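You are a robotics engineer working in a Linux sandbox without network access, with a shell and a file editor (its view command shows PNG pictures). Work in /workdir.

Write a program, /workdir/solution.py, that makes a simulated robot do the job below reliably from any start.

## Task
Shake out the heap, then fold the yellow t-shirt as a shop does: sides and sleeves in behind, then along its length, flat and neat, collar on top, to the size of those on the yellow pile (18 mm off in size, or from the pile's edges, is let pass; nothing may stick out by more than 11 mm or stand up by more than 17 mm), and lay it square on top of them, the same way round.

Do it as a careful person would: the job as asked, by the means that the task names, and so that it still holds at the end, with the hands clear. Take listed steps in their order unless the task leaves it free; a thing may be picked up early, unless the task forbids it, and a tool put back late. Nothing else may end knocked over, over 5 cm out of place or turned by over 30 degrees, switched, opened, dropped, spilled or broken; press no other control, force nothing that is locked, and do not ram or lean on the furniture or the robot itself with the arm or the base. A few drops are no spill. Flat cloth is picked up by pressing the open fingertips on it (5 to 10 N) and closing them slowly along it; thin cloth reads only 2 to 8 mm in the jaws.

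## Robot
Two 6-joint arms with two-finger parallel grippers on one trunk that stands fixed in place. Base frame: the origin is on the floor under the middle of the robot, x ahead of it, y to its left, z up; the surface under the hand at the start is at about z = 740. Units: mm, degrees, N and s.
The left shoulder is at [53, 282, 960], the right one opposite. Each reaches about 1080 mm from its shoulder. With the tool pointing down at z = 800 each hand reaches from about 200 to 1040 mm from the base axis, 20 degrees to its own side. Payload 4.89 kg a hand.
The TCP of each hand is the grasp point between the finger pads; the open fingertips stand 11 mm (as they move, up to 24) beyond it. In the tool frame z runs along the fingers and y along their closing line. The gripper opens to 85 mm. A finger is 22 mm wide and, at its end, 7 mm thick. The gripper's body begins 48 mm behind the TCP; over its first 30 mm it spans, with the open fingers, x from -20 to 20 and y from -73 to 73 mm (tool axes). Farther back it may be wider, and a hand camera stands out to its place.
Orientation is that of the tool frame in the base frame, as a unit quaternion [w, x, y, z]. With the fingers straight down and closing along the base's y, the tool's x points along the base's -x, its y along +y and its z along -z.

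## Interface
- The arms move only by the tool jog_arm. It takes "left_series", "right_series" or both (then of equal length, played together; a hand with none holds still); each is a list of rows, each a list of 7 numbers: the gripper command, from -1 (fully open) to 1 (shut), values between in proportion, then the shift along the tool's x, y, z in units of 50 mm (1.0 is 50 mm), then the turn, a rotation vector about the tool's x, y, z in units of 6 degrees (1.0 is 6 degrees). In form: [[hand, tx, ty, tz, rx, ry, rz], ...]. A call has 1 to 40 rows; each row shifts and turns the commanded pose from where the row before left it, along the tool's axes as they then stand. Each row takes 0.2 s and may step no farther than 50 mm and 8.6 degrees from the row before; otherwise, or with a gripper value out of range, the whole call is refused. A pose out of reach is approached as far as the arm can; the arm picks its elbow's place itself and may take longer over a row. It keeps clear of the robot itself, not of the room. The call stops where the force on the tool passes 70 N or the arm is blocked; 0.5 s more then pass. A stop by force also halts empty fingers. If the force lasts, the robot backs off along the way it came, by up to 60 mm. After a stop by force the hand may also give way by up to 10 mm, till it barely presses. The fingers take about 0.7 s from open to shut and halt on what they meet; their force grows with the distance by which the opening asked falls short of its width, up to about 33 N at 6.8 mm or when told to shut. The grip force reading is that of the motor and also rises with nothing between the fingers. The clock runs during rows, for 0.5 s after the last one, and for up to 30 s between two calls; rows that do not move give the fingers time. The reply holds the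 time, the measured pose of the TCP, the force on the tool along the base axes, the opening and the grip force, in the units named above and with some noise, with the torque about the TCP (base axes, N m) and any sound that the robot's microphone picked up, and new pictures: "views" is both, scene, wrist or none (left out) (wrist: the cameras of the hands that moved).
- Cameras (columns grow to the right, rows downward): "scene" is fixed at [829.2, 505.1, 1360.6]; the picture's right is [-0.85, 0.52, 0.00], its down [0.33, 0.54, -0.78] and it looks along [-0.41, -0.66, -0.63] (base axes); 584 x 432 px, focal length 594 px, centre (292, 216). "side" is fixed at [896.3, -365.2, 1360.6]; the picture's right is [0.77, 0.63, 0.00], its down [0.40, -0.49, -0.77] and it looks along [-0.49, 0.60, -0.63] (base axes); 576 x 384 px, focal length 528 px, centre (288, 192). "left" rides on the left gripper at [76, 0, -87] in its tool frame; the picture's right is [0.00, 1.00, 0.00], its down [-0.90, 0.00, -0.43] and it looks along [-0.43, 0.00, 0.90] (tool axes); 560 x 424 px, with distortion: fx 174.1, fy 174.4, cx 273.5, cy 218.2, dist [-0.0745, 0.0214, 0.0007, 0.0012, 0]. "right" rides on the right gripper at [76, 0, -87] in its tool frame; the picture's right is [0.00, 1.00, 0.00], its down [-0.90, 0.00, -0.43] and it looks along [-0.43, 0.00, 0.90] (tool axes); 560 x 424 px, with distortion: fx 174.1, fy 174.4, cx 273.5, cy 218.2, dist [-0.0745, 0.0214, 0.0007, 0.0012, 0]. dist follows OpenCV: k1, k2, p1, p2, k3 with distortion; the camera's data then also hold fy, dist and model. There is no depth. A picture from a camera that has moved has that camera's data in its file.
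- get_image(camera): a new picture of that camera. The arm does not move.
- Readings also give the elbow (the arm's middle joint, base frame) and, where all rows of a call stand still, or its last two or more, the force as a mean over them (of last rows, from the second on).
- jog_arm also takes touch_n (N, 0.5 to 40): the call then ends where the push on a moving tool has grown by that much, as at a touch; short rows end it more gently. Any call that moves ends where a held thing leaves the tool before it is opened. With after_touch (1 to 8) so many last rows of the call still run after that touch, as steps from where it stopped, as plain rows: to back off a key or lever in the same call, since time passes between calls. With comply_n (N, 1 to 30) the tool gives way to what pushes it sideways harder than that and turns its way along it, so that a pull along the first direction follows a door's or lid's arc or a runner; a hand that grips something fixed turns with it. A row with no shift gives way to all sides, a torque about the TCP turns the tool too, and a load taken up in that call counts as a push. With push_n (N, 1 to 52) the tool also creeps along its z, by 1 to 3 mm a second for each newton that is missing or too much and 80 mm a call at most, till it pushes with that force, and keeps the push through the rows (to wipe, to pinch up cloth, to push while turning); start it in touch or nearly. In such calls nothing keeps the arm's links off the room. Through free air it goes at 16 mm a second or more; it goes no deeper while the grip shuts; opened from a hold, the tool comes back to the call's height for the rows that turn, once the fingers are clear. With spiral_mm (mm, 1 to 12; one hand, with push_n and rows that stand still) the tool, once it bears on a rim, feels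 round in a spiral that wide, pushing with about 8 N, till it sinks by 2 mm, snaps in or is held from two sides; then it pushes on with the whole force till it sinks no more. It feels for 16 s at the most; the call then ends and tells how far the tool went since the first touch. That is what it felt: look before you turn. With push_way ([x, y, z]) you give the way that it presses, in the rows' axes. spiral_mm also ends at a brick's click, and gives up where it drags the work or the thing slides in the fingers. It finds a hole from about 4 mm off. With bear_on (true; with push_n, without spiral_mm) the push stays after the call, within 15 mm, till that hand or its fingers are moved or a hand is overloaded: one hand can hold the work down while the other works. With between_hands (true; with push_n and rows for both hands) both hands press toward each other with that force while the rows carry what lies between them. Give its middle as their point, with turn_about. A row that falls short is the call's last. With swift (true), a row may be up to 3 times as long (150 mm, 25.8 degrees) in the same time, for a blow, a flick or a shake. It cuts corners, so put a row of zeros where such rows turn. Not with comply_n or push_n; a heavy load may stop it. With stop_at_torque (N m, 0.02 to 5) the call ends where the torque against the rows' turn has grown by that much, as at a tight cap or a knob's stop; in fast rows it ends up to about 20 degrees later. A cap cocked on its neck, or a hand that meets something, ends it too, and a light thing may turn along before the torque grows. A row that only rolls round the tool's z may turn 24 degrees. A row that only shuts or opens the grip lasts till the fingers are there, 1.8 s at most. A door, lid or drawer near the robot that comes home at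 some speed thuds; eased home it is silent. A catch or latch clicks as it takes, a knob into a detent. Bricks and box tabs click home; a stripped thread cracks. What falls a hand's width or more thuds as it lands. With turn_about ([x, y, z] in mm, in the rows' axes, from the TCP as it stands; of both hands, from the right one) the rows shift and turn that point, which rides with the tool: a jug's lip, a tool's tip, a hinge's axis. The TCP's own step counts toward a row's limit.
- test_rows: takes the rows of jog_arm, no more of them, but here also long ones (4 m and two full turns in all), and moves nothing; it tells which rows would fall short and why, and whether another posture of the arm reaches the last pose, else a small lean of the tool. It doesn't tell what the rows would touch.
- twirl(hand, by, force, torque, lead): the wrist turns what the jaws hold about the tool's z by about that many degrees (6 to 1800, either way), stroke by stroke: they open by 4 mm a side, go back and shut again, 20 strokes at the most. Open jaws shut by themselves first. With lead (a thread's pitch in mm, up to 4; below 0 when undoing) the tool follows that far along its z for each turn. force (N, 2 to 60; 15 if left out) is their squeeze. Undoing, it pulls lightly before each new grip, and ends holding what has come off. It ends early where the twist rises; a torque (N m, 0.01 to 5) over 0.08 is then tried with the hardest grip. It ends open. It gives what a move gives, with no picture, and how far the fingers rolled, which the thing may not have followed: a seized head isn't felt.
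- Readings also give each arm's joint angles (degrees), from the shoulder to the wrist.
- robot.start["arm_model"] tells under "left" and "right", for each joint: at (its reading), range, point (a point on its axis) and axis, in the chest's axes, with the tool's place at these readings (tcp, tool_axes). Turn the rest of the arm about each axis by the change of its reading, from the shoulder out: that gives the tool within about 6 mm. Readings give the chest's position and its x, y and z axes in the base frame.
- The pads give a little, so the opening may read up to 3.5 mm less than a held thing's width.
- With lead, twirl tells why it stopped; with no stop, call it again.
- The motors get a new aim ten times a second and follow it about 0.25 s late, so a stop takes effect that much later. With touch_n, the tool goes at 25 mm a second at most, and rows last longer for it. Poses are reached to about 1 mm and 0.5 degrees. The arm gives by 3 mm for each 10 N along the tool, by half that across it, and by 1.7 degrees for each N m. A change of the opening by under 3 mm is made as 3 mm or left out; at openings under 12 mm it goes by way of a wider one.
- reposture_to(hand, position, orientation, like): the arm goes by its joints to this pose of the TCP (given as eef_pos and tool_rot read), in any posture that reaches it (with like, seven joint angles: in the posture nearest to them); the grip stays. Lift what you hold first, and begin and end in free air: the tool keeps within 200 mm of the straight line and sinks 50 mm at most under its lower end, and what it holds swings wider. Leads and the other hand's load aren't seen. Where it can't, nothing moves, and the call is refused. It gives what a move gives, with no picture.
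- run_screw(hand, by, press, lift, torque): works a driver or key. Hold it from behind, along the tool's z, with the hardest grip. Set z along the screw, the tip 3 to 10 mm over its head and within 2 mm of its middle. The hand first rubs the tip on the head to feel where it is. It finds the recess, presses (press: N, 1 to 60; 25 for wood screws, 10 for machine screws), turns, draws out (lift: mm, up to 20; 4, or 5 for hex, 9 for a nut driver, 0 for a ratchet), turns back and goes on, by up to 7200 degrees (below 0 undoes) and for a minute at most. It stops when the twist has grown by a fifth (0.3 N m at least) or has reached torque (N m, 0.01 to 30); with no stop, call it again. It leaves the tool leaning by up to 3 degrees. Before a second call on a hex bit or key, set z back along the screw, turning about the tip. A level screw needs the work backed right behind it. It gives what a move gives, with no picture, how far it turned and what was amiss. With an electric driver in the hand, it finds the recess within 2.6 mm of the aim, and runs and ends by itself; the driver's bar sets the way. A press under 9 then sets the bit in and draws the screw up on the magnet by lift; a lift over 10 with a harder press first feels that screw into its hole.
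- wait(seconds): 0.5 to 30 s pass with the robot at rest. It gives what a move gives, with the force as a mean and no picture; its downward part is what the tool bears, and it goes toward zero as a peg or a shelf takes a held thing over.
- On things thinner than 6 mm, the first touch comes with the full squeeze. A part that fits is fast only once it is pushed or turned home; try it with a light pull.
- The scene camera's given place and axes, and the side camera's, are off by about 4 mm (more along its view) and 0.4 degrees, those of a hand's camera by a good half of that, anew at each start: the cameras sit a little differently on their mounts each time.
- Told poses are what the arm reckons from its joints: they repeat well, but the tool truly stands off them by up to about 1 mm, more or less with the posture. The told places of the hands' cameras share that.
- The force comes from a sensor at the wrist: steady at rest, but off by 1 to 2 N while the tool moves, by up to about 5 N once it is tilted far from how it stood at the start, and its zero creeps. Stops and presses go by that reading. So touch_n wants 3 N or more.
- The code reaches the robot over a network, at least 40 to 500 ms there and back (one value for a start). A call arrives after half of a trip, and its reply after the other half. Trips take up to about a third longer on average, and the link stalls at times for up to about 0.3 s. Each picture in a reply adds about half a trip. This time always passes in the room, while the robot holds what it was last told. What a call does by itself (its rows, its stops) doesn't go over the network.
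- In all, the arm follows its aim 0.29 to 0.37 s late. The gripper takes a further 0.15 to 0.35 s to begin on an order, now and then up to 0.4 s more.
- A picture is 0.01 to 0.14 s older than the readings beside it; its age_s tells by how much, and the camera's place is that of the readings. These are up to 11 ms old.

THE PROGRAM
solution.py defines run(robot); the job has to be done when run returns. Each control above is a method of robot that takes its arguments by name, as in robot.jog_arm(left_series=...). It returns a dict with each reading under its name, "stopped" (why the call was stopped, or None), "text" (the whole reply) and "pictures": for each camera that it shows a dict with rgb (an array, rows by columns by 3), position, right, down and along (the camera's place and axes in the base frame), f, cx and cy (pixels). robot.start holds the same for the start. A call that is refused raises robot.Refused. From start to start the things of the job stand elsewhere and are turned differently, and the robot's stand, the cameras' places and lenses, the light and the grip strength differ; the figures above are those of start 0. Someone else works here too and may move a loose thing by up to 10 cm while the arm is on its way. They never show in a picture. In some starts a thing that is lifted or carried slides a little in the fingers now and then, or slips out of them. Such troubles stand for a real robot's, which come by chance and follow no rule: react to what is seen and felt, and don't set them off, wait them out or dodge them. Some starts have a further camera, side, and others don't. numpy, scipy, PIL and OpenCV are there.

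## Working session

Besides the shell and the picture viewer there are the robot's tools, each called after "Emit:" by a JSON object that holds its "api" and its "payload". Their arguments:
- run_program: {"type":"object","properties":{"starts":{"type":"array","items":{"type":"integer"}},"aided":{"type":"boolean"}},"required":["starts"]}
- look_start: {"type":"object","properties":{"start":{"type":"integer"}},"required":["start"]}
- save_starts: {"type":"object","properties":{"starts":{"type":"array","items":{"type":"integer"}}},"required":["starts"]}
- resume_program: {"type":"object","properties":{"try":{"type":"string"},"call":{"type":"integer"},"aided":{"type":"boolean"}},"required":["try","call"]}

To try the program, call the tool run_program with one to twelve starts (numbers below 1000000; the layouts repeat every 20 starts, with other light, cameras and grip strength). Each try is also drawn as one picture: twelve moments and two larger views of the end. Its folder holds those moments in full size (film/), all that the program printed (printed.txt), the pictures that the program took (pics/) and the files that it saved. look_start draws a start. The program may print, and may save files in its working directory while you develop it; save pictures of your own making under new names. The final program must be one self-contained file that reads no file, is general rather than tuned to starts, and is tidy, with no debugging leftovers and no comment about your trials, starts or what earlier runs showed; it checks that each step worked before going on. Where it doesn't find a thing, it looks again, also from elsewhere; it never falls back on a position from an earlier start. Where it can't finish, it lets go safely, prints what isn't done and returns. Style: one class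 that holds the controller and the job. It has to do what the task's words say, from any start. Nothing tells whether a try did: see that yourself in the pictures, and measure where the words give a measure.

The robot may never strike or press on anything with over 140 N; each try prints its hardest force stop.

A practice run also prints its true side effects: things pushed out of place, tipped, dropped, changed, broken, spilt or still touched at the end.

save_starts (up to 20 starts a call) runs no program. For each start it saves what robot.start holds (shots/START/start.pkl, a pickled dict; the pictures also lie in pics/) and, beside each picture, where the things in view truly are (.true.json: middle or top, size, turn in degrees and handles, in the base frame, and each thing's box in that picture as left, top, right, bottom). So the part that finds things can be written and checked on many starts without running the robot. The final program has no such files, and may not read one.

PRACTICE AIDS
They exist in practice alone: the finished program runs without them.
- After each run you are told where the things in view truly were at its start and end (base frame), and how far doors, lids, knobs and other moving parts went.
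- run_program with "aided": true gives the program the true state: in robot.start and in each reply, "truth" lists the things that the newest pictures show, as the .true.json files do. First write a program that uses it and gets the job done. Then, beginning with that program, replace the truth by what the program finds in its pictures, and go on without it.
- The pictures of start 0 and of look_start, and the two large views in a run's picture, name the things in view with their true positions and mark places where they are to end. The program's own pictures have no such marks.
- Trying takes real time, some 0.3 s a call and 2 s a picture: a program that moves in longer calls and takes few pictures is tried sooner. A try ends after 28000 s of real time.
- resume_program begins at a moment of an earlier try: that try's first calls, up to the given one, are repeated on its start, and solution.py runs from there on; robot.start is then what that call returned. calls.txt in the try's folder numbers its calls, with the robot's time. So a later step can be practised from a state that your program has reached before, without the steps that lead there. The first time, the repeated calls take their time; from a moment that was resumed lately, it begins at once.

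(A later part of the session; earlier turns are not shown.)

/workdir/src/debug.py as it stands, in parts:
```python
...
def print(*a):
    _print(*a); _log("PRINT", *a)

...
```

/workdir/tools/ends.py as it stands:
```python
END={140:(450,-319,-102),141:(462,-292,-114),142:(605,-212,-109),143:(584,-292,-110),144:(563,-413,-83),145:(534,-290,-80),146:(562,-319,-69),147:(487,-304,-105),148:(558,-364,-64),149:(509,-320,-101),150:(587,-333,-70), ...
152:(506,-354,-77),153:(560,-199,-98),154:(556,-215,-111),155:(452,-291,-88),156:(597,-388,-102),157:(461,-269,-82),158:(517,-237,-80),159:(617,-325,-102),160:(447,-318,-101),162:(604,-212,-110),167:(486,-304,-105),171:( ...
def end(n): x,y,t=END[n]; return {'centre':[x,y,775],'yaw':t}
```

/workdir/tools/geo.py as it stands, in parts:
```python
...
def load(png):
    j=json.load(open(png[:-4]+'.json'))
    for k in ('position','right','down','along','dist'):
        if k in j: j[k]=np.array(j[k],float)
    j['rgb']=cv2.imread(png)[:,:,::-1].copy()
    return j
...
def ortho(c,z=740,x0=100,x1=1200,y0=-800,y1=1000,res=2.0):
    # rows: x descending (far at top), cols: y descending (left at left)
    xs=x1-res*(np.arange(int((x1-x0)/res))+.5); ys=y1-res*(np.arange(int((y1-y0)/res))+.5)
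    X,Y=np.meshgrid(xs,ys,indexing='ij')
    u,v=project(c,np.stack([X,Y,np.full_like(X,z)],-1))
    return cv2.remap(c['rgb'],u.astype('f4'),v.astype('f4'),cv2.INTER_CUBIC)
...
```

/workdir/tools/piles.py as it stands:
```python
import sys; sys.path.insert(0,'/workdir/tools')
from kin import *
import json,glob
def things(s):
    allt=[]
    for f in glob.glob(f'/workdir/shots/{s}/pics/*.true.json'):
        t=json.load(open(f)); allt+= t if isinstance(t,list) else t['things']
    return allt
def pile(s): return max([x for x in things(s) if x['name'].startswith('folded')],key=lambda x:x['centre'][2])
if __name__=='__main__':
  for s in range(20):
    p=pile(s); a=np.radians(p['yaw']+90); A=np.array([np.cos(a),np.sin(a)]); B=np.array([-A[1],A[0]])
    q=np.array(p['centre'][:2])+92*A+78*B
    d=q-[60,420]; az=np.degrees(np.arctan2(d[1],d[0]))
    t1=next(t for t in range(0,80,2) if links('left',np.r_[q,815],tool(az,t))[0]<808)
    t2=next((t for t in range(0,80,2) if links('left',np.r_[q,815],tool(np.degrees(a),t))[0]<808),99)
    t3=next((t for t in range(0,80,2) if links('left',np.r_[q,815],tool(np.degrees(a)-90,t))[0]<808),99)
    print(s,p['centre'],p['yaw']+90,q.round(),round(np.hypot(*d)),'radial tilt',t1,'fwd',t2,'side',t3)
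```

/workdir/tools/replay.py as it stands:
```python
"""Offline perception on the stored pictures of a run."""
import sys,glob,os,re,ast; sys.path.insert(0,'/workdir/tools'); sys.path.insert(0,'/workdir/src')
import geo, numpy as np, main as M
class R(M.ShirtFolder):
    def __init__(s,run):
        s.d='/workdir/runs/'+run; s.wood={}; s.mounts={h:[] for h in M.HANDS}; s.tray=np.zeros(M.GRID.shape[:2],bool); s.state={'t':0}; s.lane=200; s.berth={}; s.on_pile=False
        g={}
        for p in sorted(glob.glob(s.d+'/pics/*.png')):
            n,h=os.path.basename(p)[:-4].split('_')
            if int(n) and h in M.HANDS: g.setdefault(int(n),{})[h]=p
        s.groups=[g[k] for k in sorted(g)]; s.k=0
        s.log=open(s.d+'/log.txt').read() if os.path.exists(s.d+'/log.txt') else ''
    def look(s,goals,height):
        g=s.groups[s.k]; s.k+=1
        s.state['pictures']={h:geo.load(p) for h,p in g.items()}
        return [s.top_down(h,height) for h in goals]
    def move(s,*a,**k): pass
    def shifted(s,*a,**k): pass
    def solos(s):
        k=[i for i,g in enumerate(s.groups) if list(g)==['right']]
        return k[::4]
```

```bash
cd /workdir; python - <<'E'
s=open('tools/ends.py').read()
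s=s.replace("171:(429,-338,-73)}","171:(429,-338,-73),\n180:(450,-319,-102),181:(461,-291,-114),183:(591,-295,-111),184:(562,-413,-83),185:(535,-290,-80),186:(561,-320,-69),188:(558,-364,-64),189:(510,-320,-102),190:(588,-332,-70),193:(559,-199,-98),195:(454,-290,-88),198:(517,-237,-80)}")
open('tools/ends.py','w').write(s)
E
cd tools; python lays.py 031; python close.py ../tmp/c31a.png 031_start18{0,1,3,4,5,6}; python close.py ../tmp/c31b.png 031_start1{88,89,90,93,95,98}
```

```text
031_start180  [ 452. -318.] t -12 rim [ 5. -4. 12.  4.] across [-1. -7.  3.  1.] rect [-3. -3.] 1.0 L236 W202 logo [23. -9.]
031_start181  [ 467. -292.] t -24 rim [ 9.  5. 10.  3.] across [-3.  0.  2. -1.] rect [-2.  1.] 1.3 L233 W207 logo [ 19. -11.]
031_start183  [ 591. -293.] t -21 rim [ 5. -3. 11. 15.] across [-1. -6.  2. 13.] rect [-2. -7.] -3.7 L236 W210 logo [ 12. -14.]
031_start184  [ 563. -414.] t   6 rim [11.  7.  8.  7.] across [2. 4. 1. 2.] rect [0. 1.] -0.9 L236 W213 logo [27.  5.]
031_start185  [ 536. -287.] t   9 rim [ 1.  9. 10.  6.] across [-5.  6.  2.  3.] rect [-3.  1.] 0.5 L233 W216 logo [15. -5.]
031_start186  [ 560. -318.] t  22 rim [11.  9.  9. -1.] across [ 3.  6.  1. -6.] rect [1. 7.] -1.5 L240 W206 logo [17.  9.]
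031_start188  [ 561. -362.] t  26 rim [ 9.  4. 10.  3.] across [3. 3. 1. 2.] rect [0. 2.] -0.7 L237 W208 logo [21. -6.]
031_start189  [ 513. -318.] t -12 rim [6. 6. 3. 1.] across [-2.  6. -4. -2.] rect [1. 3.] 0.6 L231 W209 logo [30. -5.]
031_start190  [ 586. -331.] t  21 rim [ 6. -1. 13. 15.] across [-1. -5.  5.  7.] rect [-3. -5.] -2.6 L239 W209 logo [ 18. -14.]
031_start193  [ 561. -199.] t  -8 rim [10.  8. 10. -1.] across [ 4.  5.  3. -3.] rect [-0.  4.] -0.4 L239 W210 logo [20. -4.]
031_start195  [ 459. -289.] t   1 rim [2. 3. 7. 1.] across [-0. -0. -1. -5.] rect [0. 2.] -0.4 L234 W204 logo [22. -3.]
031_start198  [ 517. -235.] t  10 rim [ 1. 13.  9.  4.] across [ 0. 11.  2.  2.] rect [-1.  5.] -0.6 L239 W220 logo [6. 2.]Traceback (most recent call last):
  File "/workdir/tools/close.py", line 17, in <module>
    rows.append(np.hstack(ims))
                ~~~~~~~~~^^^^^
    return _nx.concatenate(arrs, 1, dtype=dtype, casting=casting)
           ~~~~~~~~~~~~~~~^^^^^^^^^^^^^^^^^^^^^^^^^^^^^^^^^^^^^^^
ValueError: need at least one array to concatenate
Traceback (most recent call last):
  File "/workdir/tools/close.py", line 17, in <module>
    rows.append(np.hstack(ims))
                ~~~~~~~~~^^^^^
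ValueError: need at least one array to concatenate
```

View /workdir/runs/031_start193/film.png

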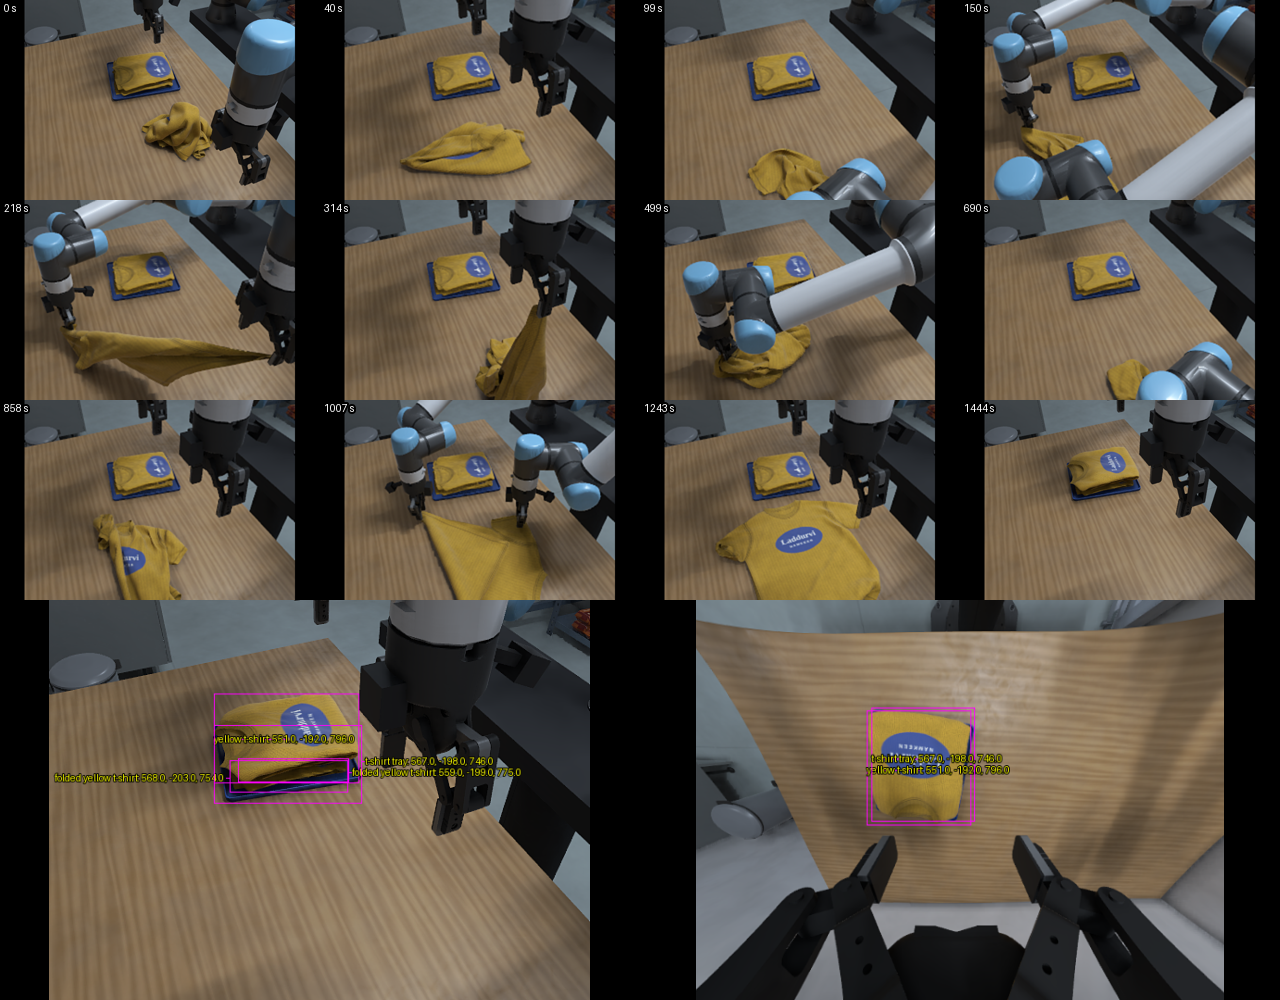

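```bash
cd /workdir; sed -n 1,260p runs/031_start193/calls.txt | cut -c1-220
```

```text
1 2.3 s jog_arm
2 4.6 s jog_arm
3 6.6 s jog_arm
4 9.8 s jog_arm
5 12.8 s jog_arm
6 15.4 s jog_arm
7 19.1 s jog_arm
8 22.8 s jog_arm
9 26.6 s jog_arm
10 29.0 s jog_arm
11 33.9 s jog_arm
12 36.1 s jog_arm
13 40.0 s jog_arm
14 44.1 s jog_arm
15 48.4 s jog_arm
16 52.2 s jog_arm
17 55.2 s jog_arm
18 60.7 s jog_arm
19 63.0 s jog_arm
20 65.7 s jog_arm
21 70.2 s jog_arm
22 78.0 s jog_arm
23 81.5 s jog_arm
24 83.8 s jog_arm
25 88.3 s jog_arm
26 90.7 s jog_arm
27 94.2 s jog_arm
28 98.7 s jog_arm
29 102.3 s jog_arm
30 107.2 s jog_arm
31 109.5 s jog_arm
32 114.4 s jog_arm
33 116.5 s jog_arm
34 120.2 s jog_arm
35 123.5 s jog_arm
36 127.7 s jog_arm
37 131.5 s jog_arm
38 134.4 s jog_arm
39 139.6 s jog_arm
40 141.9 s jog_arm
41 146.3 s jog_arm
42 149.9 s jog_arm
43 154.9 s jog_arm
44 158.6 s jog_arm
45 159.7 s jog_arm
46 162.0 s jog_arm
47 166.6 s jog_arm
48 168.9 s jog_arm
49 172.4 s jog_arm
50 177.4 s jog_arm
51 180.9 s jog_arm
52 185.4 s jog_arm
53 187.7 s jog_arm
54 192.6 s jog_arm
55 194.9 s jog_arm
56 199.0 s jog_arm
57 202.2 s jog_arm
58 206.7 s jog_arm
59 210.4 s jog_arm
60 213.4 s jog_arm
61 218.5 s jog_arm
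62 220.8 s jog_arm
63 225.1 s jog_arm
64 228.8 s jog_arm
65 233.9 s jog_arm
66 237.3 s jog_arm
67 238.4 s jog_arm
68 240.7 s jog_arm
69 245.3 s jog_arm
70 247.5 s jog_arm
71 251.0 s jog_arm
72 254.7 s jog_arm
73 258.5 s jog_arm
74 262.6 s jog_arm
75 264.9 s jog_arm
76 269.8 s jog_arm
77 271.9 s jog_arm
78 275.7 s jog_arm
79 278.9 s jog_arm
80 280.9 s jog_arm
81 284.6 s jog_arm
82 297.7 s jog_arm
83 302.1 s jog_arm
84 304.4 s jog_arm
85 309.3 s jog_arm
86 311.6 s jog_arm
87 314.4 s jog_arm
88 317.6 s jog_arm
89 322.1 s jog_arm
90 326.0 s jog_arm
91 329.0 s jog_arm
92 334.1 s jog_arm
93 336.2 s jog_arm
94 339.1 s jog_arm
95 343.1 s jog_arm
96 346.8 s jog_arm
97 350.7 s jog_arm
98 353.0 s jog_arm
99 357.9 s jog_arm
100 360.2 s jog_arm
101 363.5 s jog_arm
102 367.0 s jog_arm
103 375.1 s jog_arm
104 379.1 s jog_arm
105 382.0 s jog_arm
106 387.2 s jog_arm
107 390.1 s jog_arm
108 393.0 s jog_arm
109 396.7 s jog_arm
110 401.1 s jog_arm
111 405.2 s jog_arm
112 407.5 s jog_arm
113 412.4 s jog_arm
114 414.5 s jog_arm
115 417.5 s jog_arm
116 420.7 s jog_arm
117 424.4 s jog_arm
118 428.3 s jog_arm
119 431.2 s jog_arm
120 436.3 s jog_arm
121 438.6 s jog_arm
122 441.5 s jog_arm
123 445.6 s jog_arm
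124 449.5 s jog_arm
125 453.6 s jog_arm
126 455.9 s jog_arm
127 460.8 s jog_arm
128 463.2 s jog_arm
129 466.3 s jog_arm
130 468.6 s jog_arm
131 471.2 s jog_arm
132 473.5 s jog_arm
133 475.2 s jog_arm
134 477.4 s jog_arm
135 480.0 s jog_arm
136 484.1 s jog_arm
137 487.4 s jog_arm
138 491.5 s jog_arm
139 493.8 s jog_arm
140 498.7 s jog_arm
141 501.1 s jog_arm
142 504.0 s jog_arm
143 506.4 s jog_arm
144 508.4 s jog_arm
145 512.0 s jog_arm
146 515.7 s jog_arm
147 519.8 s jog_arm
148 522.1 s jog_arm
149 527.1 s jog_arm
150 529.4 s jog_arm
151 533.3 s jog_arm
152 536.7 s jog_arm
153 538.6 s jog_arm
154 542.3 s jog_arm
155 545.8 s jog_arm
156 549.7 s jog_arm
157 552.0 s jog_arm
158 556.9 s jog_arm
159 559.0 s jog_arm
160 561.9 s jog_arm
161 565.3 s jog_arm
162 569.9 s jog_arm
163 574.0 s jog_arm
164 577.0 s jog_arm
165 582.2 s jog_arm
166 585.3 s jog_arm
167 588.3 s jog_arm
168 592.0 s jog_arm
169 595.8 s jog_arm
170 600.1 s jog_arm
171 602.5 s jog_arm
172 607.5 s jog_arm
173 609.8 s jog_arm
174 612.7 s jog_arm
175 616.1 s jog_arm
176 620.4 s jog_arm
177 624.5 s jog_arm
178 627.5 s jog_arm
179 632.2 s jog_arm
180 638.3 s jog_arm
181 642.0 s jog_arm
182 645.0 s jog_arm
183 649.9 s jog_arm
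184 652.8 s jog_arm
185 655.0 s jog_arm
186 657.0 s jog_arm
187 660.7 s jog_arm
188 664.5 s jog_arm
189 668.6 s jog_arm
190 670.9 s jog_arm
191 675.8 s jog_arm
192 678.1 s jog_arm
193 681.2 s jog_arm
194 683.4 s jog_arm
195 685.4 s jog_arm
196 690.5 s jog_arm
197 694.8 s jog_arm
198 699.4 s jog_arm
199 701.8 s jog_arm
200 706.7 s jog_arm
201 708.8 s jog_arm
202 712.9 s jog_arm
203 715.3 s jog_arm
204 717.3 s jog_arm
205 722.4 s jog_arm
206 725.7 s jog_arm
207 730.2 s jog_arm
208 732.5 s jog_arm
209 737.4 s jog_arm
210 739.7 s jog_arm
211 743.8 s jog_arm
212 746.1 s jog_arm
213 748.2 s jog_arm
214 752.3 s jog_arm
215 755.8 s jog_arm
216 759.9 s jog_arm
217 762.2 s jog_arm
218 767.1 s jog_arm
219 769.2 s jog_arm
220 772.4 s jog_arm
221 774.6 s jog_arm
222 776.6 s jog_arm
223 780.3 s jog_arm
224 784.4 s jog_arm
225 788.9 s jog_arm
226 791.1 s jog_arm
227 796.0 s jog_arm
228 798.5 s jog_arm
229 801.5 s jog_arm
230 804.7 s jog_arm
231 809.0 s jog_arm
232 812.6 s jog_arm
233 815.6 s jog_arm
234 820.7 s jog_arm
235 823.1 s jog_arm
236 825.8 s jog_arm
237 834.3 s jog_arm
238 842.1 s jog_arm
239 845.6 s jog_arm
240 848.0 s jog_arm
241 852.5 s jog_arm
242 854.8 s jog_arm
243 858.3 s jog_arm
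244 863.7 s jog_arm
245 872.1 s jog_arm
246 876.9 s jog_arm
247 879.5 s jog_arm
248 880.6 s jog_arm
249 883.1 s jog_arm
250 890.3 s jog_arm
251 893.6 s jog_arm
252 898.4 s jog_arm
253 902.3 s jog_arm
254 905.8 s jog_arm
255 908.3 s jog_arm
256 910.4 s jog_arm
257 913.6 s jog_arm
258 917.5 s jog_arm
259 926.4 s jog_arm
260 931.2 s jog_arm
```

```bash
cd /workdir; cat tools/close.py; cat tools/looks.py; cat tools/final.py; ls runs/031_start193 runs/031_start193/film; ls runs/031_start193/pics | grep png | tr '\n' ' '; ls runs/031_start180/pics | tail -12
```

```text
"""usage: close.py out run... : plumb top views of the end state from the four last pictures, rectified at z=800, 1 px = 0.8 mm"""
import sys,glob,os; sys.path.insert(0,'/workdir/tools')
from geo import *
from ends import end
rows=[]
for r in sys.argv[2:]:
    d='runs/'+r; P=end(int(r.split('start')[1])); c=np.array(P['centre'][:2]); t=np.radians(P['yaw']+90); a=np.array([np.cos(t),np.sin(t)]); l=np.array([-a[1],a[0]])
    solo=[q for q in sorted(glob.glob(d+'/pics/*_right.png')) if not os.path.exists(q.replace('_right','_left'))]
    s=np.arange(160,-160,-0.7); G=c+s[:,None,None]*a+s[None,:,None]*l; ims=[]
    for q in solo[-4:]:
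        cam=load(q); u,v=project(cam,np.dstack([G,np.full(G.shape[:2],800.)]))
        im=cv2.remap(cam['rgb'],u.astype('f4'),v.astype('f4'),cv2.INTER_CUBIC)[:,:,::-1].astype('f4')
        im=np.clip(im+1.0*(im-cv2.GaussianBlur(im,(0,0),6)),0,255).astype('u1').copy()
        px=lambda al,le:(int((160-le)/0.7),int((160-al)/0.7))
        cv2.rectangle(im,px(122,107.5),px(-122,-107.5),(255,255,255),1)
        e=np.array(cam['position'][:2])-c; cv2.circle(im,px(e@a,e@l),4,(0,0,255),-1); cv2.putText(im,r,(3,14),0,0.5,(255,255,255),1); ims.append(im)
    rows.append(np.hstack(ims))
cv2.imwrite(sys.argv[1],np.vstack(rows))
import sys,pickle; sys.path.insert(0,'/workdir/src')
from main import *
def looks():
    for k,v in pickle.load(open('/workdir/tmp/looks.pkl','rb')).items():
        un=lambda b: np.unpackbits(b)[:GRID.shape[0]*GRID.shape[1]].reshape(GRID.shape[:2])>0
        m=un(v['mask']); yield k[0].split('/')[1].replace('_start','.')+':'+k[1],SimpleNamespace(mask=m,points=GRID[m],blue=un(v['blue'])),v['truth']
"""usage: final.py out run... : the end state: stereo top view, height map and two raw views; the true pile's box in white"""
import sys,glob,re,ast,os; sys.path.insert(0,'/workdir/tools')
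from height import *
from piles import pile
rows=[]
for r in sys.argv[2:]:
    d='runs/'+r; log=open(d+'/log.txt').read() if os.path.exists(d+'/log.txt') else ''
    m=re.findall(r"PILE (\{.*\})",log); P=ast.literal_eval(m[0]) if m else pile(int(r.split('start')[1])%20)
    if P['centre'][2]<770: P=pile(int(r.split('start')[1])%20)
    c=np.array(P['centre'][:2]); turn=P['yaw']+90; t=np.radians(turn); a=np.array([np.cos(t),np.sin(t)]); l=np.array([-a[1],a[0]])
    solo=[q for q in sorted(glob.glob(d+'/pics/*_right.png')) if not os.path.exists(q.replace('_right','_left'))]; G=int(os.environ.get('G',-1)); cams=[load(q) for q in (solo[-4:] if G<0 else solo[4*G:4*G+4])]
    H,S,im=sweep(cams,c,turn,np.arange(780,840,1.0))
    col=cv2.applyColorMap(np.clip((H-785)*255/45,0,255).astype('u1'),cv2.COLORMAP_TURBO); col[S<0.1]=0
    core=H[35:165,40:160][S[35:165,40:160]>0.1]-785
    s='%s median %.0f p90 %.0f p99 %.0f'%(r,np.median(core),np.percentile(core,90),np.percentile(core,99))
    m=re.findall(r"PATTED .*? (\{.*\})",log) if G==3 else re.findall(r"DONE t=\d+ (\{.*\})",log)
    if m:
        T=ast.literal_eval(m[0]); K=(np.array(T['corners']+[T['neck']])[:,:2]-c)@np.array([a,l]).T
        s+=' | top %.0f corners %s neck %s'%(T['top_z']-785,K[:4].round().astype(int).tolist(),K[4].round())
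    print(s)
    ims=[cv2.resize(x,(300,300),interpolation=cv2.INTER_CUBIC) for x in (im[:,:,::-1].copy(),col)]
    for x in ims: cv2.rectangle(x,(150-107,150-122),(150+107,150+122),(255,255,255),1)
    cv2.putText(ims[0],r,(3,14),0,0.5,(255,255,255),1)
    for cam in (cams[0],cams[2],cams[3]):
        u,v=project(cam,np.array([[np.r_[c,805]]])); u,v=float(u[0,0]),float(v[0,0]); h=130
        ims.append(cv2.warpAffine(cam['rgb'][:,:,::-1],np.array([[150/h,0,150-u*150/h],[0,150/h,150-v*150/h]]),(300,300),flags=cv2.INTER_CUBIC))
    rows.append(np.hstack(ims))
cv2.imwrite(sys.argv[1],np.vstack(rows))
runs/031_start193:
calls.txt
film
film.png
pics
printed.txt
solution.py

runs/031_start193/film:
00_0s.png
01_40s.png
02_99s.png
03_150s.png
04_218s.png
05_314s.png
06_499s.png
07_690s.png
08_858s.png
09_1007s.png
10_1243s.png
11_1444s.png
000_left.png 000_right.png 000_scene.png 000_side.png 001_left.png 001_right.png 002_right.png 003_right.png 005_right.png 006_right.png 008_left.png 008_right.png 018_left.png 018_right.png 028_left.png 040_left.png 040_right.png 050_left.png 050_right.png 059_left.png 071_left.png 071_right.png 080_left.png 080_right.png 088_left.png 099_left.png 099_right.png 107_left.png 107_right.png 110_left.png 110_right.png 118_left.png 118_right.png 127_left.png 127_right.png 135_left.png 135_right.png 143_left.png 143_right.png 151_left.png 151_right.png 159_left.png 159_right.png 167_left.png 167_right.png 168_left.png 168_right.png 169_left.png 169_right.png 172_left.png 172_right.png 173_left.png 173_right.png 174_left.png 174_right.png 182_left.png 182_right.png 184_left.png 184_right.png 192_left.png 192_right.png 194_left.png 194_right.png 202_left.png 202_right.png 209_left.png 209_right.png 217_left.png 217_right.png 228_left.png 228_right.png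 231_left.png 231_right.png 238_left.png 238_right.png 240_left.png 240_right.png 248_left.png 248_right.png 250_left.png 250_right.png 258_left.png 258_right.png 260_left.png 260_right.png 268_left.png 268_right.png 270_left.png 270_right.png 277_left.png 277_right.png 284_left.png 292_left.png 292_right.png 302_left.png 302_right.png 308_left.png 308_right.png 315_left.png 315_right.png 322_left.png 330_left.png 330_right.png 339_left.png 339_right.png 349_left.png 349_right.png 357_left.png 357_right.png 366_left.png 366_right.png 374_left.png 374_right.png 384_left.png 384_right.png 392_left.png 392_right.png 399_left.png 399_right.png 408_left.png 408_right.png 415_left.png 415_right.png 416_left.png 416_right.png 422_left.png 422_right.png 427_left.png 427_right.png 432_left.png 432_right.png 433_right.png 434_right.png 435_right.png 436_right.png 437_left.png 437_right.png 450_left.png 450_right.png 451_right.png 452_right.png 453_right.png 454_right.png 218_left.json
218_left.png
218_right.json
218_right.png
219_right.json
219_right.png
220_right.json
220_right.png
221_right.json
221_right.png
222_right.json
222_right.png
```

```bash
cd /workdir; python tools/close.py tmp/c31a.png 031_start18{0,1,3,4} ; python tools/close.py tmp/c31b.png 031_start1{85,86,88,89}; python tools/close.py tmp/c31c.png 031_start1{90,93,95,98}
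cat > tools/story.py <<'E'
"""usage: story.py out run first last : the top-down view at each look, with the hands' places"""
from replay import *
import cv2
f=R(sys.argv[2]); lo,hi=int(sys.argv[3]),int(sys.argv[4]); ims=[]
for g in f.groups:
    h='left' if 'left' in g else 'right'; n=int(os.path.basename(g[h])[:3])
    if not lo<=n<=hi: continue
    cams={k:geo.load(p) for k,p in g.items()}
    B=dict(x0=200,x1=1050,y0=-350,y1=750,res=4.0)
    im=np.ascontiguousarray(geo.ortho(cams[h],z=746,**B)[:,:,::-1])
    cv2.putText(im,str(n),(3,14),0,0.5,(255,255,255),1)
    for x in (400,600,800):
        for y in (0,200,400,600): cv2.drawMarker(im,(int((750-y)/4),int((1050-x)/4)),(255,255,255),cv2.MARKER_CROSS,4)
    ims.append(im)
    print(n,{k:(c['position'].round().tolist(),np.round(c['right'],2).tolist()) for k,c in cams.items()})
while len(ims)%7: ims.append(0*ims[0])
cv2.imwrite(sys.argv[1],np.vstack([np.hstack(ims[i:i+7]) for i in range(0,len(ims),7)]))
E
cd tools; python story.py ../tmp/s193.png 031_start193 7 293
```

```text
8 {'left': ([555.0, 358.0, 1221.0], [0.0, 1.0, -0.0]), 'right': ([554.0, 80.0, 1220.0], [0.0, 1.0, 0.0])}
18 {'left': ([554.0, 357.0, 1223.0], [-0.0, 1.0, 0.0]), 'right': ([554.0, 79.0, 1222.0], [0.0, 1.0, 0.0])}
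28 {'left': ([483.0, 190.0, 1152.0], [0.01, 1.0, -0.0])}
40 {'left': ([553.0, 358.0, 1221.0], [0.0, 1.0, 0.0]), 'right': ([552.0, 82.0, 1221.0], [-0.0, 1.0, -0.0])}
50 {'left': ([554.0, 360.0, 1220.0], [0.01, 1.0, 0.0]), 'right': ([555.0, 81.0, 1221.0], [0.01, 1.0, -0.0])}
59 {'left': ([486.0, 193.0, 1152.0], [-0.02, 1.0, 0.01])}
71 {'left': ([554.0, 357.0, 1220.0], [0.0, 1.0, 0.0]), 'right': ([553.0, 78.0, 1222.0], [-0.0, 1.0, 0.0])}
80 {'left': ([554.0, 358.0, 1222.0], [-0.0, 1.0, -0.0]), 'right': ([553.0, 80.0, 1222.0], [0.0, 1.0, 0.0])}
88 {'left': ([486.0, 191.0, 1151.0], [-0.01, 1.0, 0.01])}
99 {'left': ([554.0, 358.0, 1221.0], [0.0, 1.0, 0.01]), 'right': ([552.0, 79.0, 1222.0], [-0.01, 1.0, -0.01])}
107 {'left': ([556.0, 360.0, 1222.0], [0.0, 1.0, -0.0]), 'right': ([557.0, 79.0, 1221.0], [0.0, 1.0, -0.0])}
110 {'left': ([554.0, 358.0, 1221.0], [0.0, 1.0, 0.0]), 'right': ([553.0, 80.0, 1221.0], [0.0, 1.0, 0.0])}
118 {'left': ([554.0, 359.0, 1222.0], [0.0, 1.0, -0.0]), 'right': ([552.0, 80.0, 1222.0], [0.0, 1.0, 0.0])}
127 {'left': ([554.0, 359.0, 1221.0], [-0.0, 1.0, -0.0]), 'right': ([552.0, 77.0, 1220.0], [-0.0, 1.0, 0.01])}
135 {'left': ([556.0, 357.0, 1223.0], [-0.0, 1.0, 0.0]), 'right': ([554.0, 81.0, 1222.0], [-0.0, 1.0, -0.0])}
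143 {'left': ([553.0, 361.0, 1223.0], [-0.01, 1.0, 0.01]), 'right': ([554.0, 85.0, 1217.0], [0.01, 1.0, -0.01])}
151 {'left': ([554.0, 358.0, 1221.0], [0.0, 1.0, -0.0]), 'right': ([553.0, 80.0, 1220.0], [0.0, 1.0, 0.0])}
159 {'left': ([554.0, 359.0, 1221.0], [0.0, 1.0, -0.0]), 'right': ([552.0, 80.0, 1220.0], [0.0, 1.0, -0.0])}
167 {'left': ([555.0, 360.0, 1222.0], [0.0, 1.0, -0.0]), 'right': ([554.0, 80.0, 1222.0], [0.0, 1.0, -0.0])}
168 {'left': ([414.0, 358.0, 1260.0], [0.0, 1.0, 0.0]), 'right': ([414.0, 78.0, 1262.0], [-0.0, 1.0, 0.01])}
169 {'left': ([654.0, 419.0, 1221.0], [-0.0, 1.0, -0.0]), 'right': ([636.0, 124.0, 1205.0], [-0.01, 0.99, 0.14])}
172 {'left': ([555.0, 358.0, 1221.0], [-0.0, 1.0, 0.0]), 'right': ([554.0, 80.0, 1221.0], [-0.0, 1.0, 0.0])}
173 {'left': ([414.0, 359.0, 1261.0], [-0.0, 1.0, 0.0]), 'right': ([413.0, 80.0, 1261.0], [-0.0, 1.0, 0.0])}
174 {'left': ([654.0, 418.0, 1222.0], [0.01, 1.0, -0.0]), 'right': ([635.0, 124.0, 1206.0], [-0.01, 0.99, 0.15])}
182 {'left': ([555.0, 359.0, 1222.0], [-0.0, 1.0, -0.0]), 'right': ([552.0, 80.0, 1222.0], [-0.0, 1.0, 0.0])}
184 {'left': ([555.0, 358.0, 1222.0], [0.0, 1.0, 0.0]), 'right': ([554.0, 79.0, 1222.0], [-0.0, 1.0, -0.0])}
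192 {'left': ([555.0, 358.0, 1222.0], [0.0, 1.0, 0.0]), 'right': ([556.0, 78.0, 1223.0], [-0.0, 1.0, 0.0])}
194 {'left': ([555.0, 358.0, 1221.0], [-0.0, 1.0, 0.0]), 'right': ([553.0, 80.0, 1221.0], [0.0, 1.0, 0.0])}
202 {'left': ([557.0, 361.0, 1222.0], [0.01, 1.0, -0.01]), 'right': ([552.0, 80.0, 1220.0], [-0.0, 1.0, -0.0])}
209 {'left': ([554.0, 358.0, 1221.0], [0.0, 1.0, 0.0]), 'right': ([554.0, 79.0, 1222.0], [-0.0, 1.0, 0.0])}
217 {'left': ([553.0, 358.0, 1220.0], [-0.01, 1.0, -0.0]), 'right': ([551.0, 80.0, 1221.0], [-0.0, 1.0, -0.0])}
228 {'left': ([550.0, 366.0, 1231.0], [0.03, 1.0, 0.02]), 'right': ([552.0, 92.0, 1198.0], [0.03, 1.0, -0.05])}
231 {'left': ([554.0, 358.0, 1221.0], [0.0, 1.0, -0.0]), 'right': ([553.0, 79.0, 1221.0], [0.01, 1.0, 0.0])}
238 {'left': ([555.0, 358.0, 1222.0], [0.0, 1.0, 0.0]), 'right': ([554.0, 80.0, 1221.0], [-0.0, 1.0, 0.0])}
240 {'left': ([554.0, 358.0, 1222.0], [-0.0, 1.0, 0.0]), 'right': ([554.0, 80.0, 1221.0], [0.01, 1.0, 0.0])}
248 {'left': ([553.0, 357.0, 1221.0], [-0.0, 1.0, -0.0]), 'right': ([553.0, 80.0, 1222.0], [0.0, 1.0, 0.0])}
250 {'left': ([555.0, 358.0, 1222.0], [-0.0, 1.0, 0.0]), 'right': ([554.0, 79.0, 1222.0], [0.0, 1.0, 0.0])}
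258 {'left': ([554.0, 357.0, 1221.0], [0.0, 1.0, 0.0]), 'right': ([554.0, 80.0, 1222.0], [0.0, 1.0, -0.0])}
260 {'left': ([555.0, 358.0, 1222.0], [-0.0, 1.0, 0.0]), 'right': ([554.0, 80.0, 1221.0], [-0.0, 1.0, -0.0])}
268 {'left': ([554.0, 357.0, 1220.0], [-0.0, 1.0, -0.0]), 'right': ([555.0, 80.0, 1221.0], [0.0, 1.0, -0.0])}
270 {'left': ([554.0, 357.0, 1222.0], [-0.01, 1.0, 0.01]), 'right': ([554.0, 80.0, 1221.0], [-0.01, 1.0, 0.0])}
277 {'left': ([554.0, 359.0, 1220.0], [0.0, 1.0, 0.0]), 'right': ([551.0, 80.0, 1221.0], [-0.0, 1.0, -0.0])}
284 {'left': ([484.0, 189.0, 1152.0], [0.0, 1.0, -0.0])}
292 {'left': ([554.0, 356.0, 1221.0], [-0.0, 1.0, 0.0]), 'right': ([553.0, 78.0, 1222.0], [-0.0, 1.0, 0.01])}
```

View /workdir/tmp/s193.png

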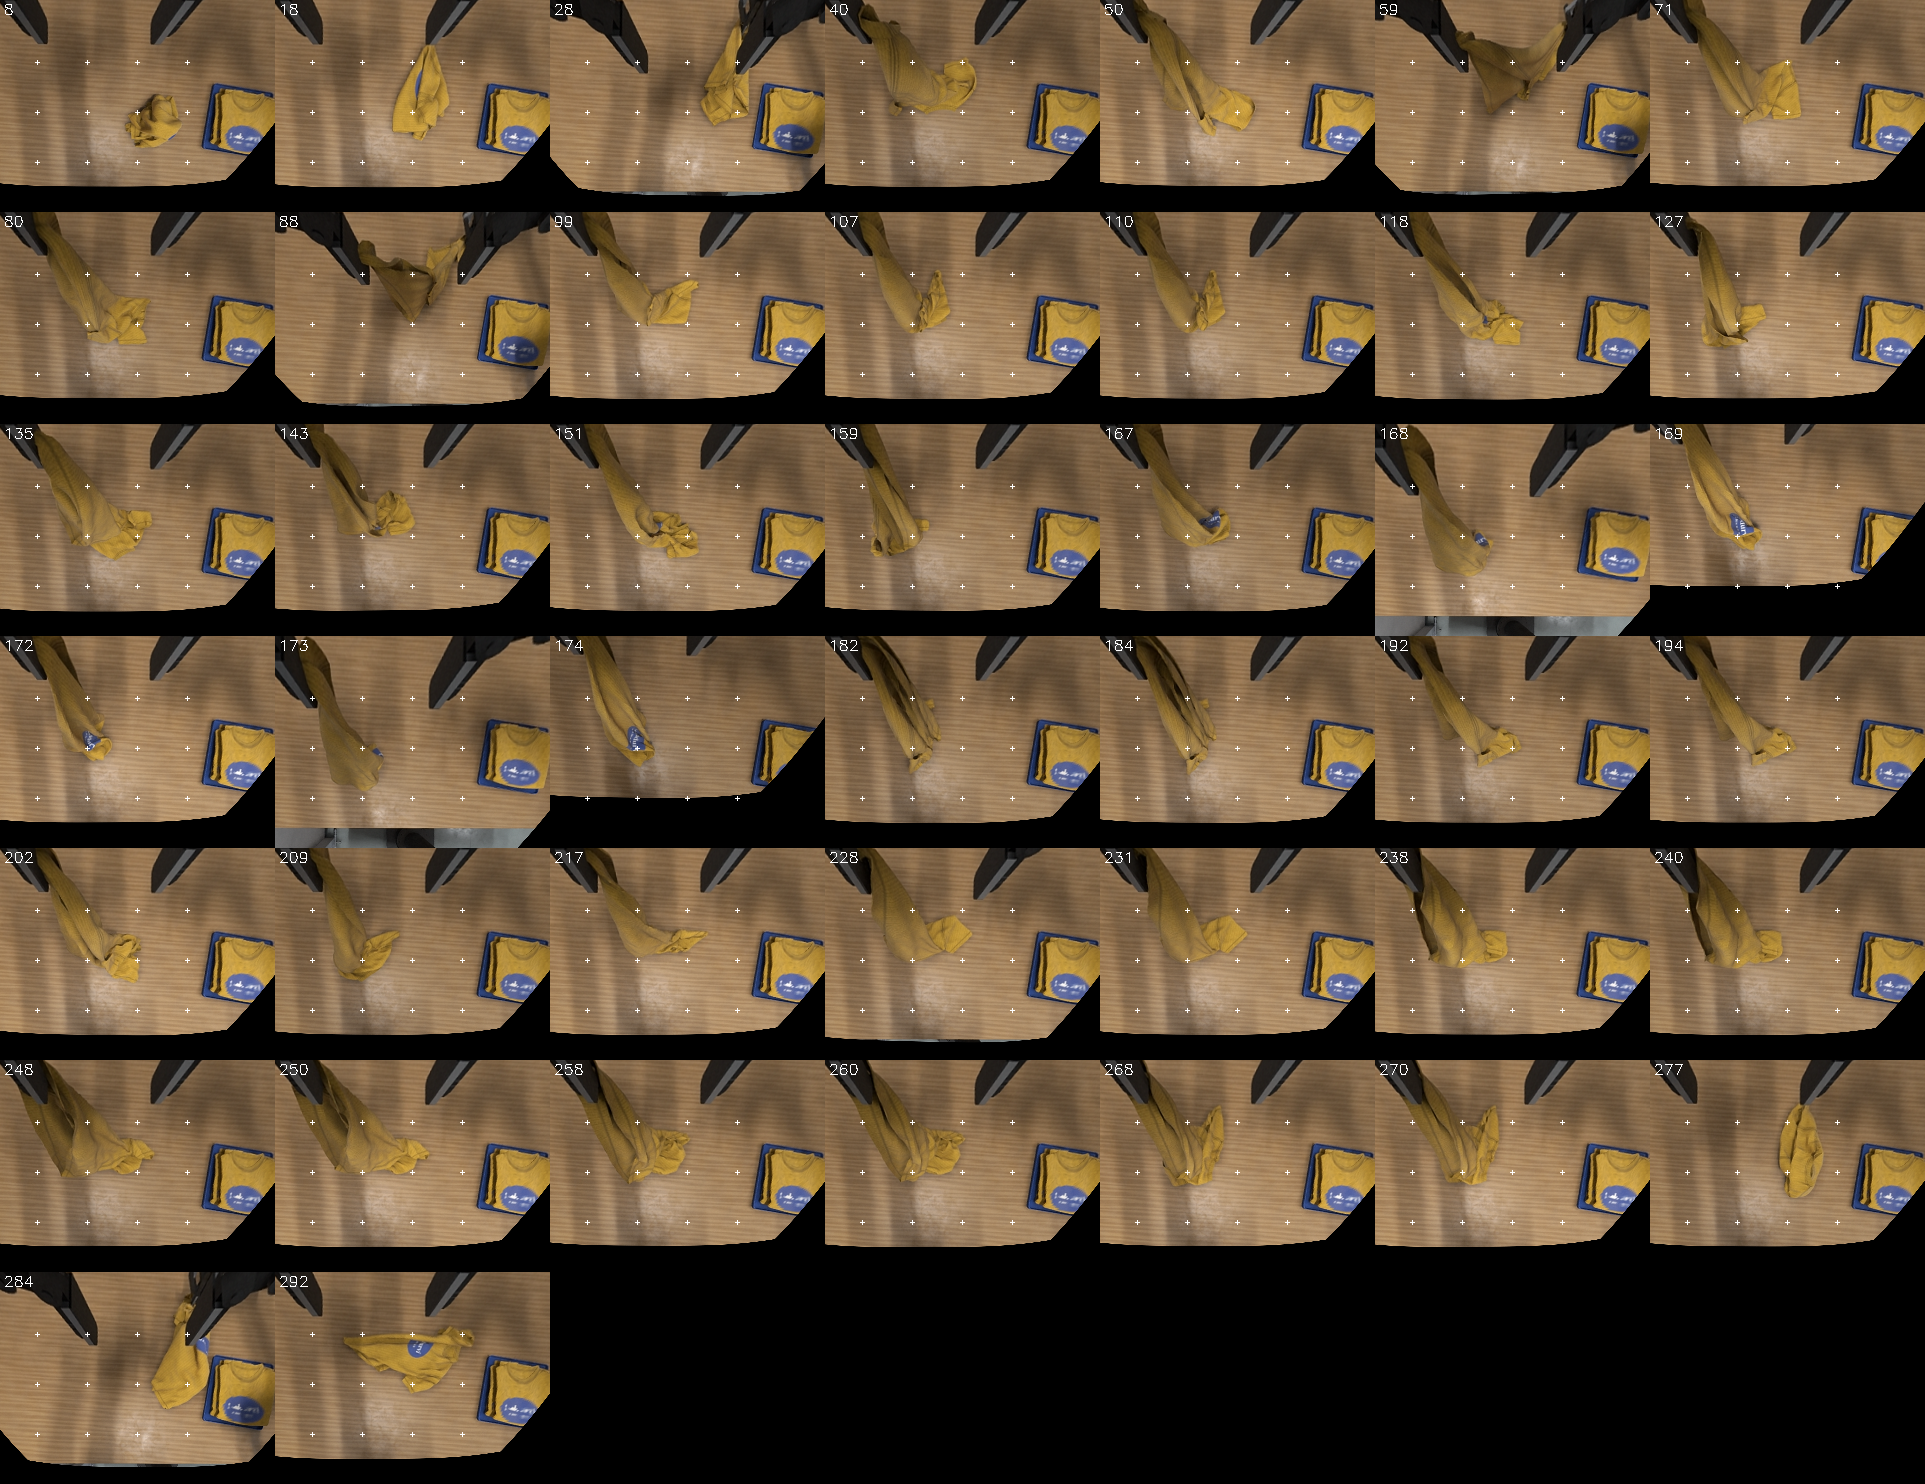

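```bash
cd /workdir; python - <<'E'
import cv2, numpy as np
d='runs/031_start193/pics/'
names=['028_left','040_left','040_right','050_left','107_left','107_right','228_left','270_left','270_right']
ims=[]
for n in names:
    im=cv2.imread(d+n+'.png'); im=np.clip(im.astype('f4')*1.35,0,255).astype('u1'); cv2.putText(im,n,(3,14),0,0.5,(255,255,255),1); ims.append(im)
cv2.imwrite('tmp/snag.png',np.vstack([np.hstack(ims[i:i+3]) for i in range(0,9,3)]))
E
```

```text
(no output)
```

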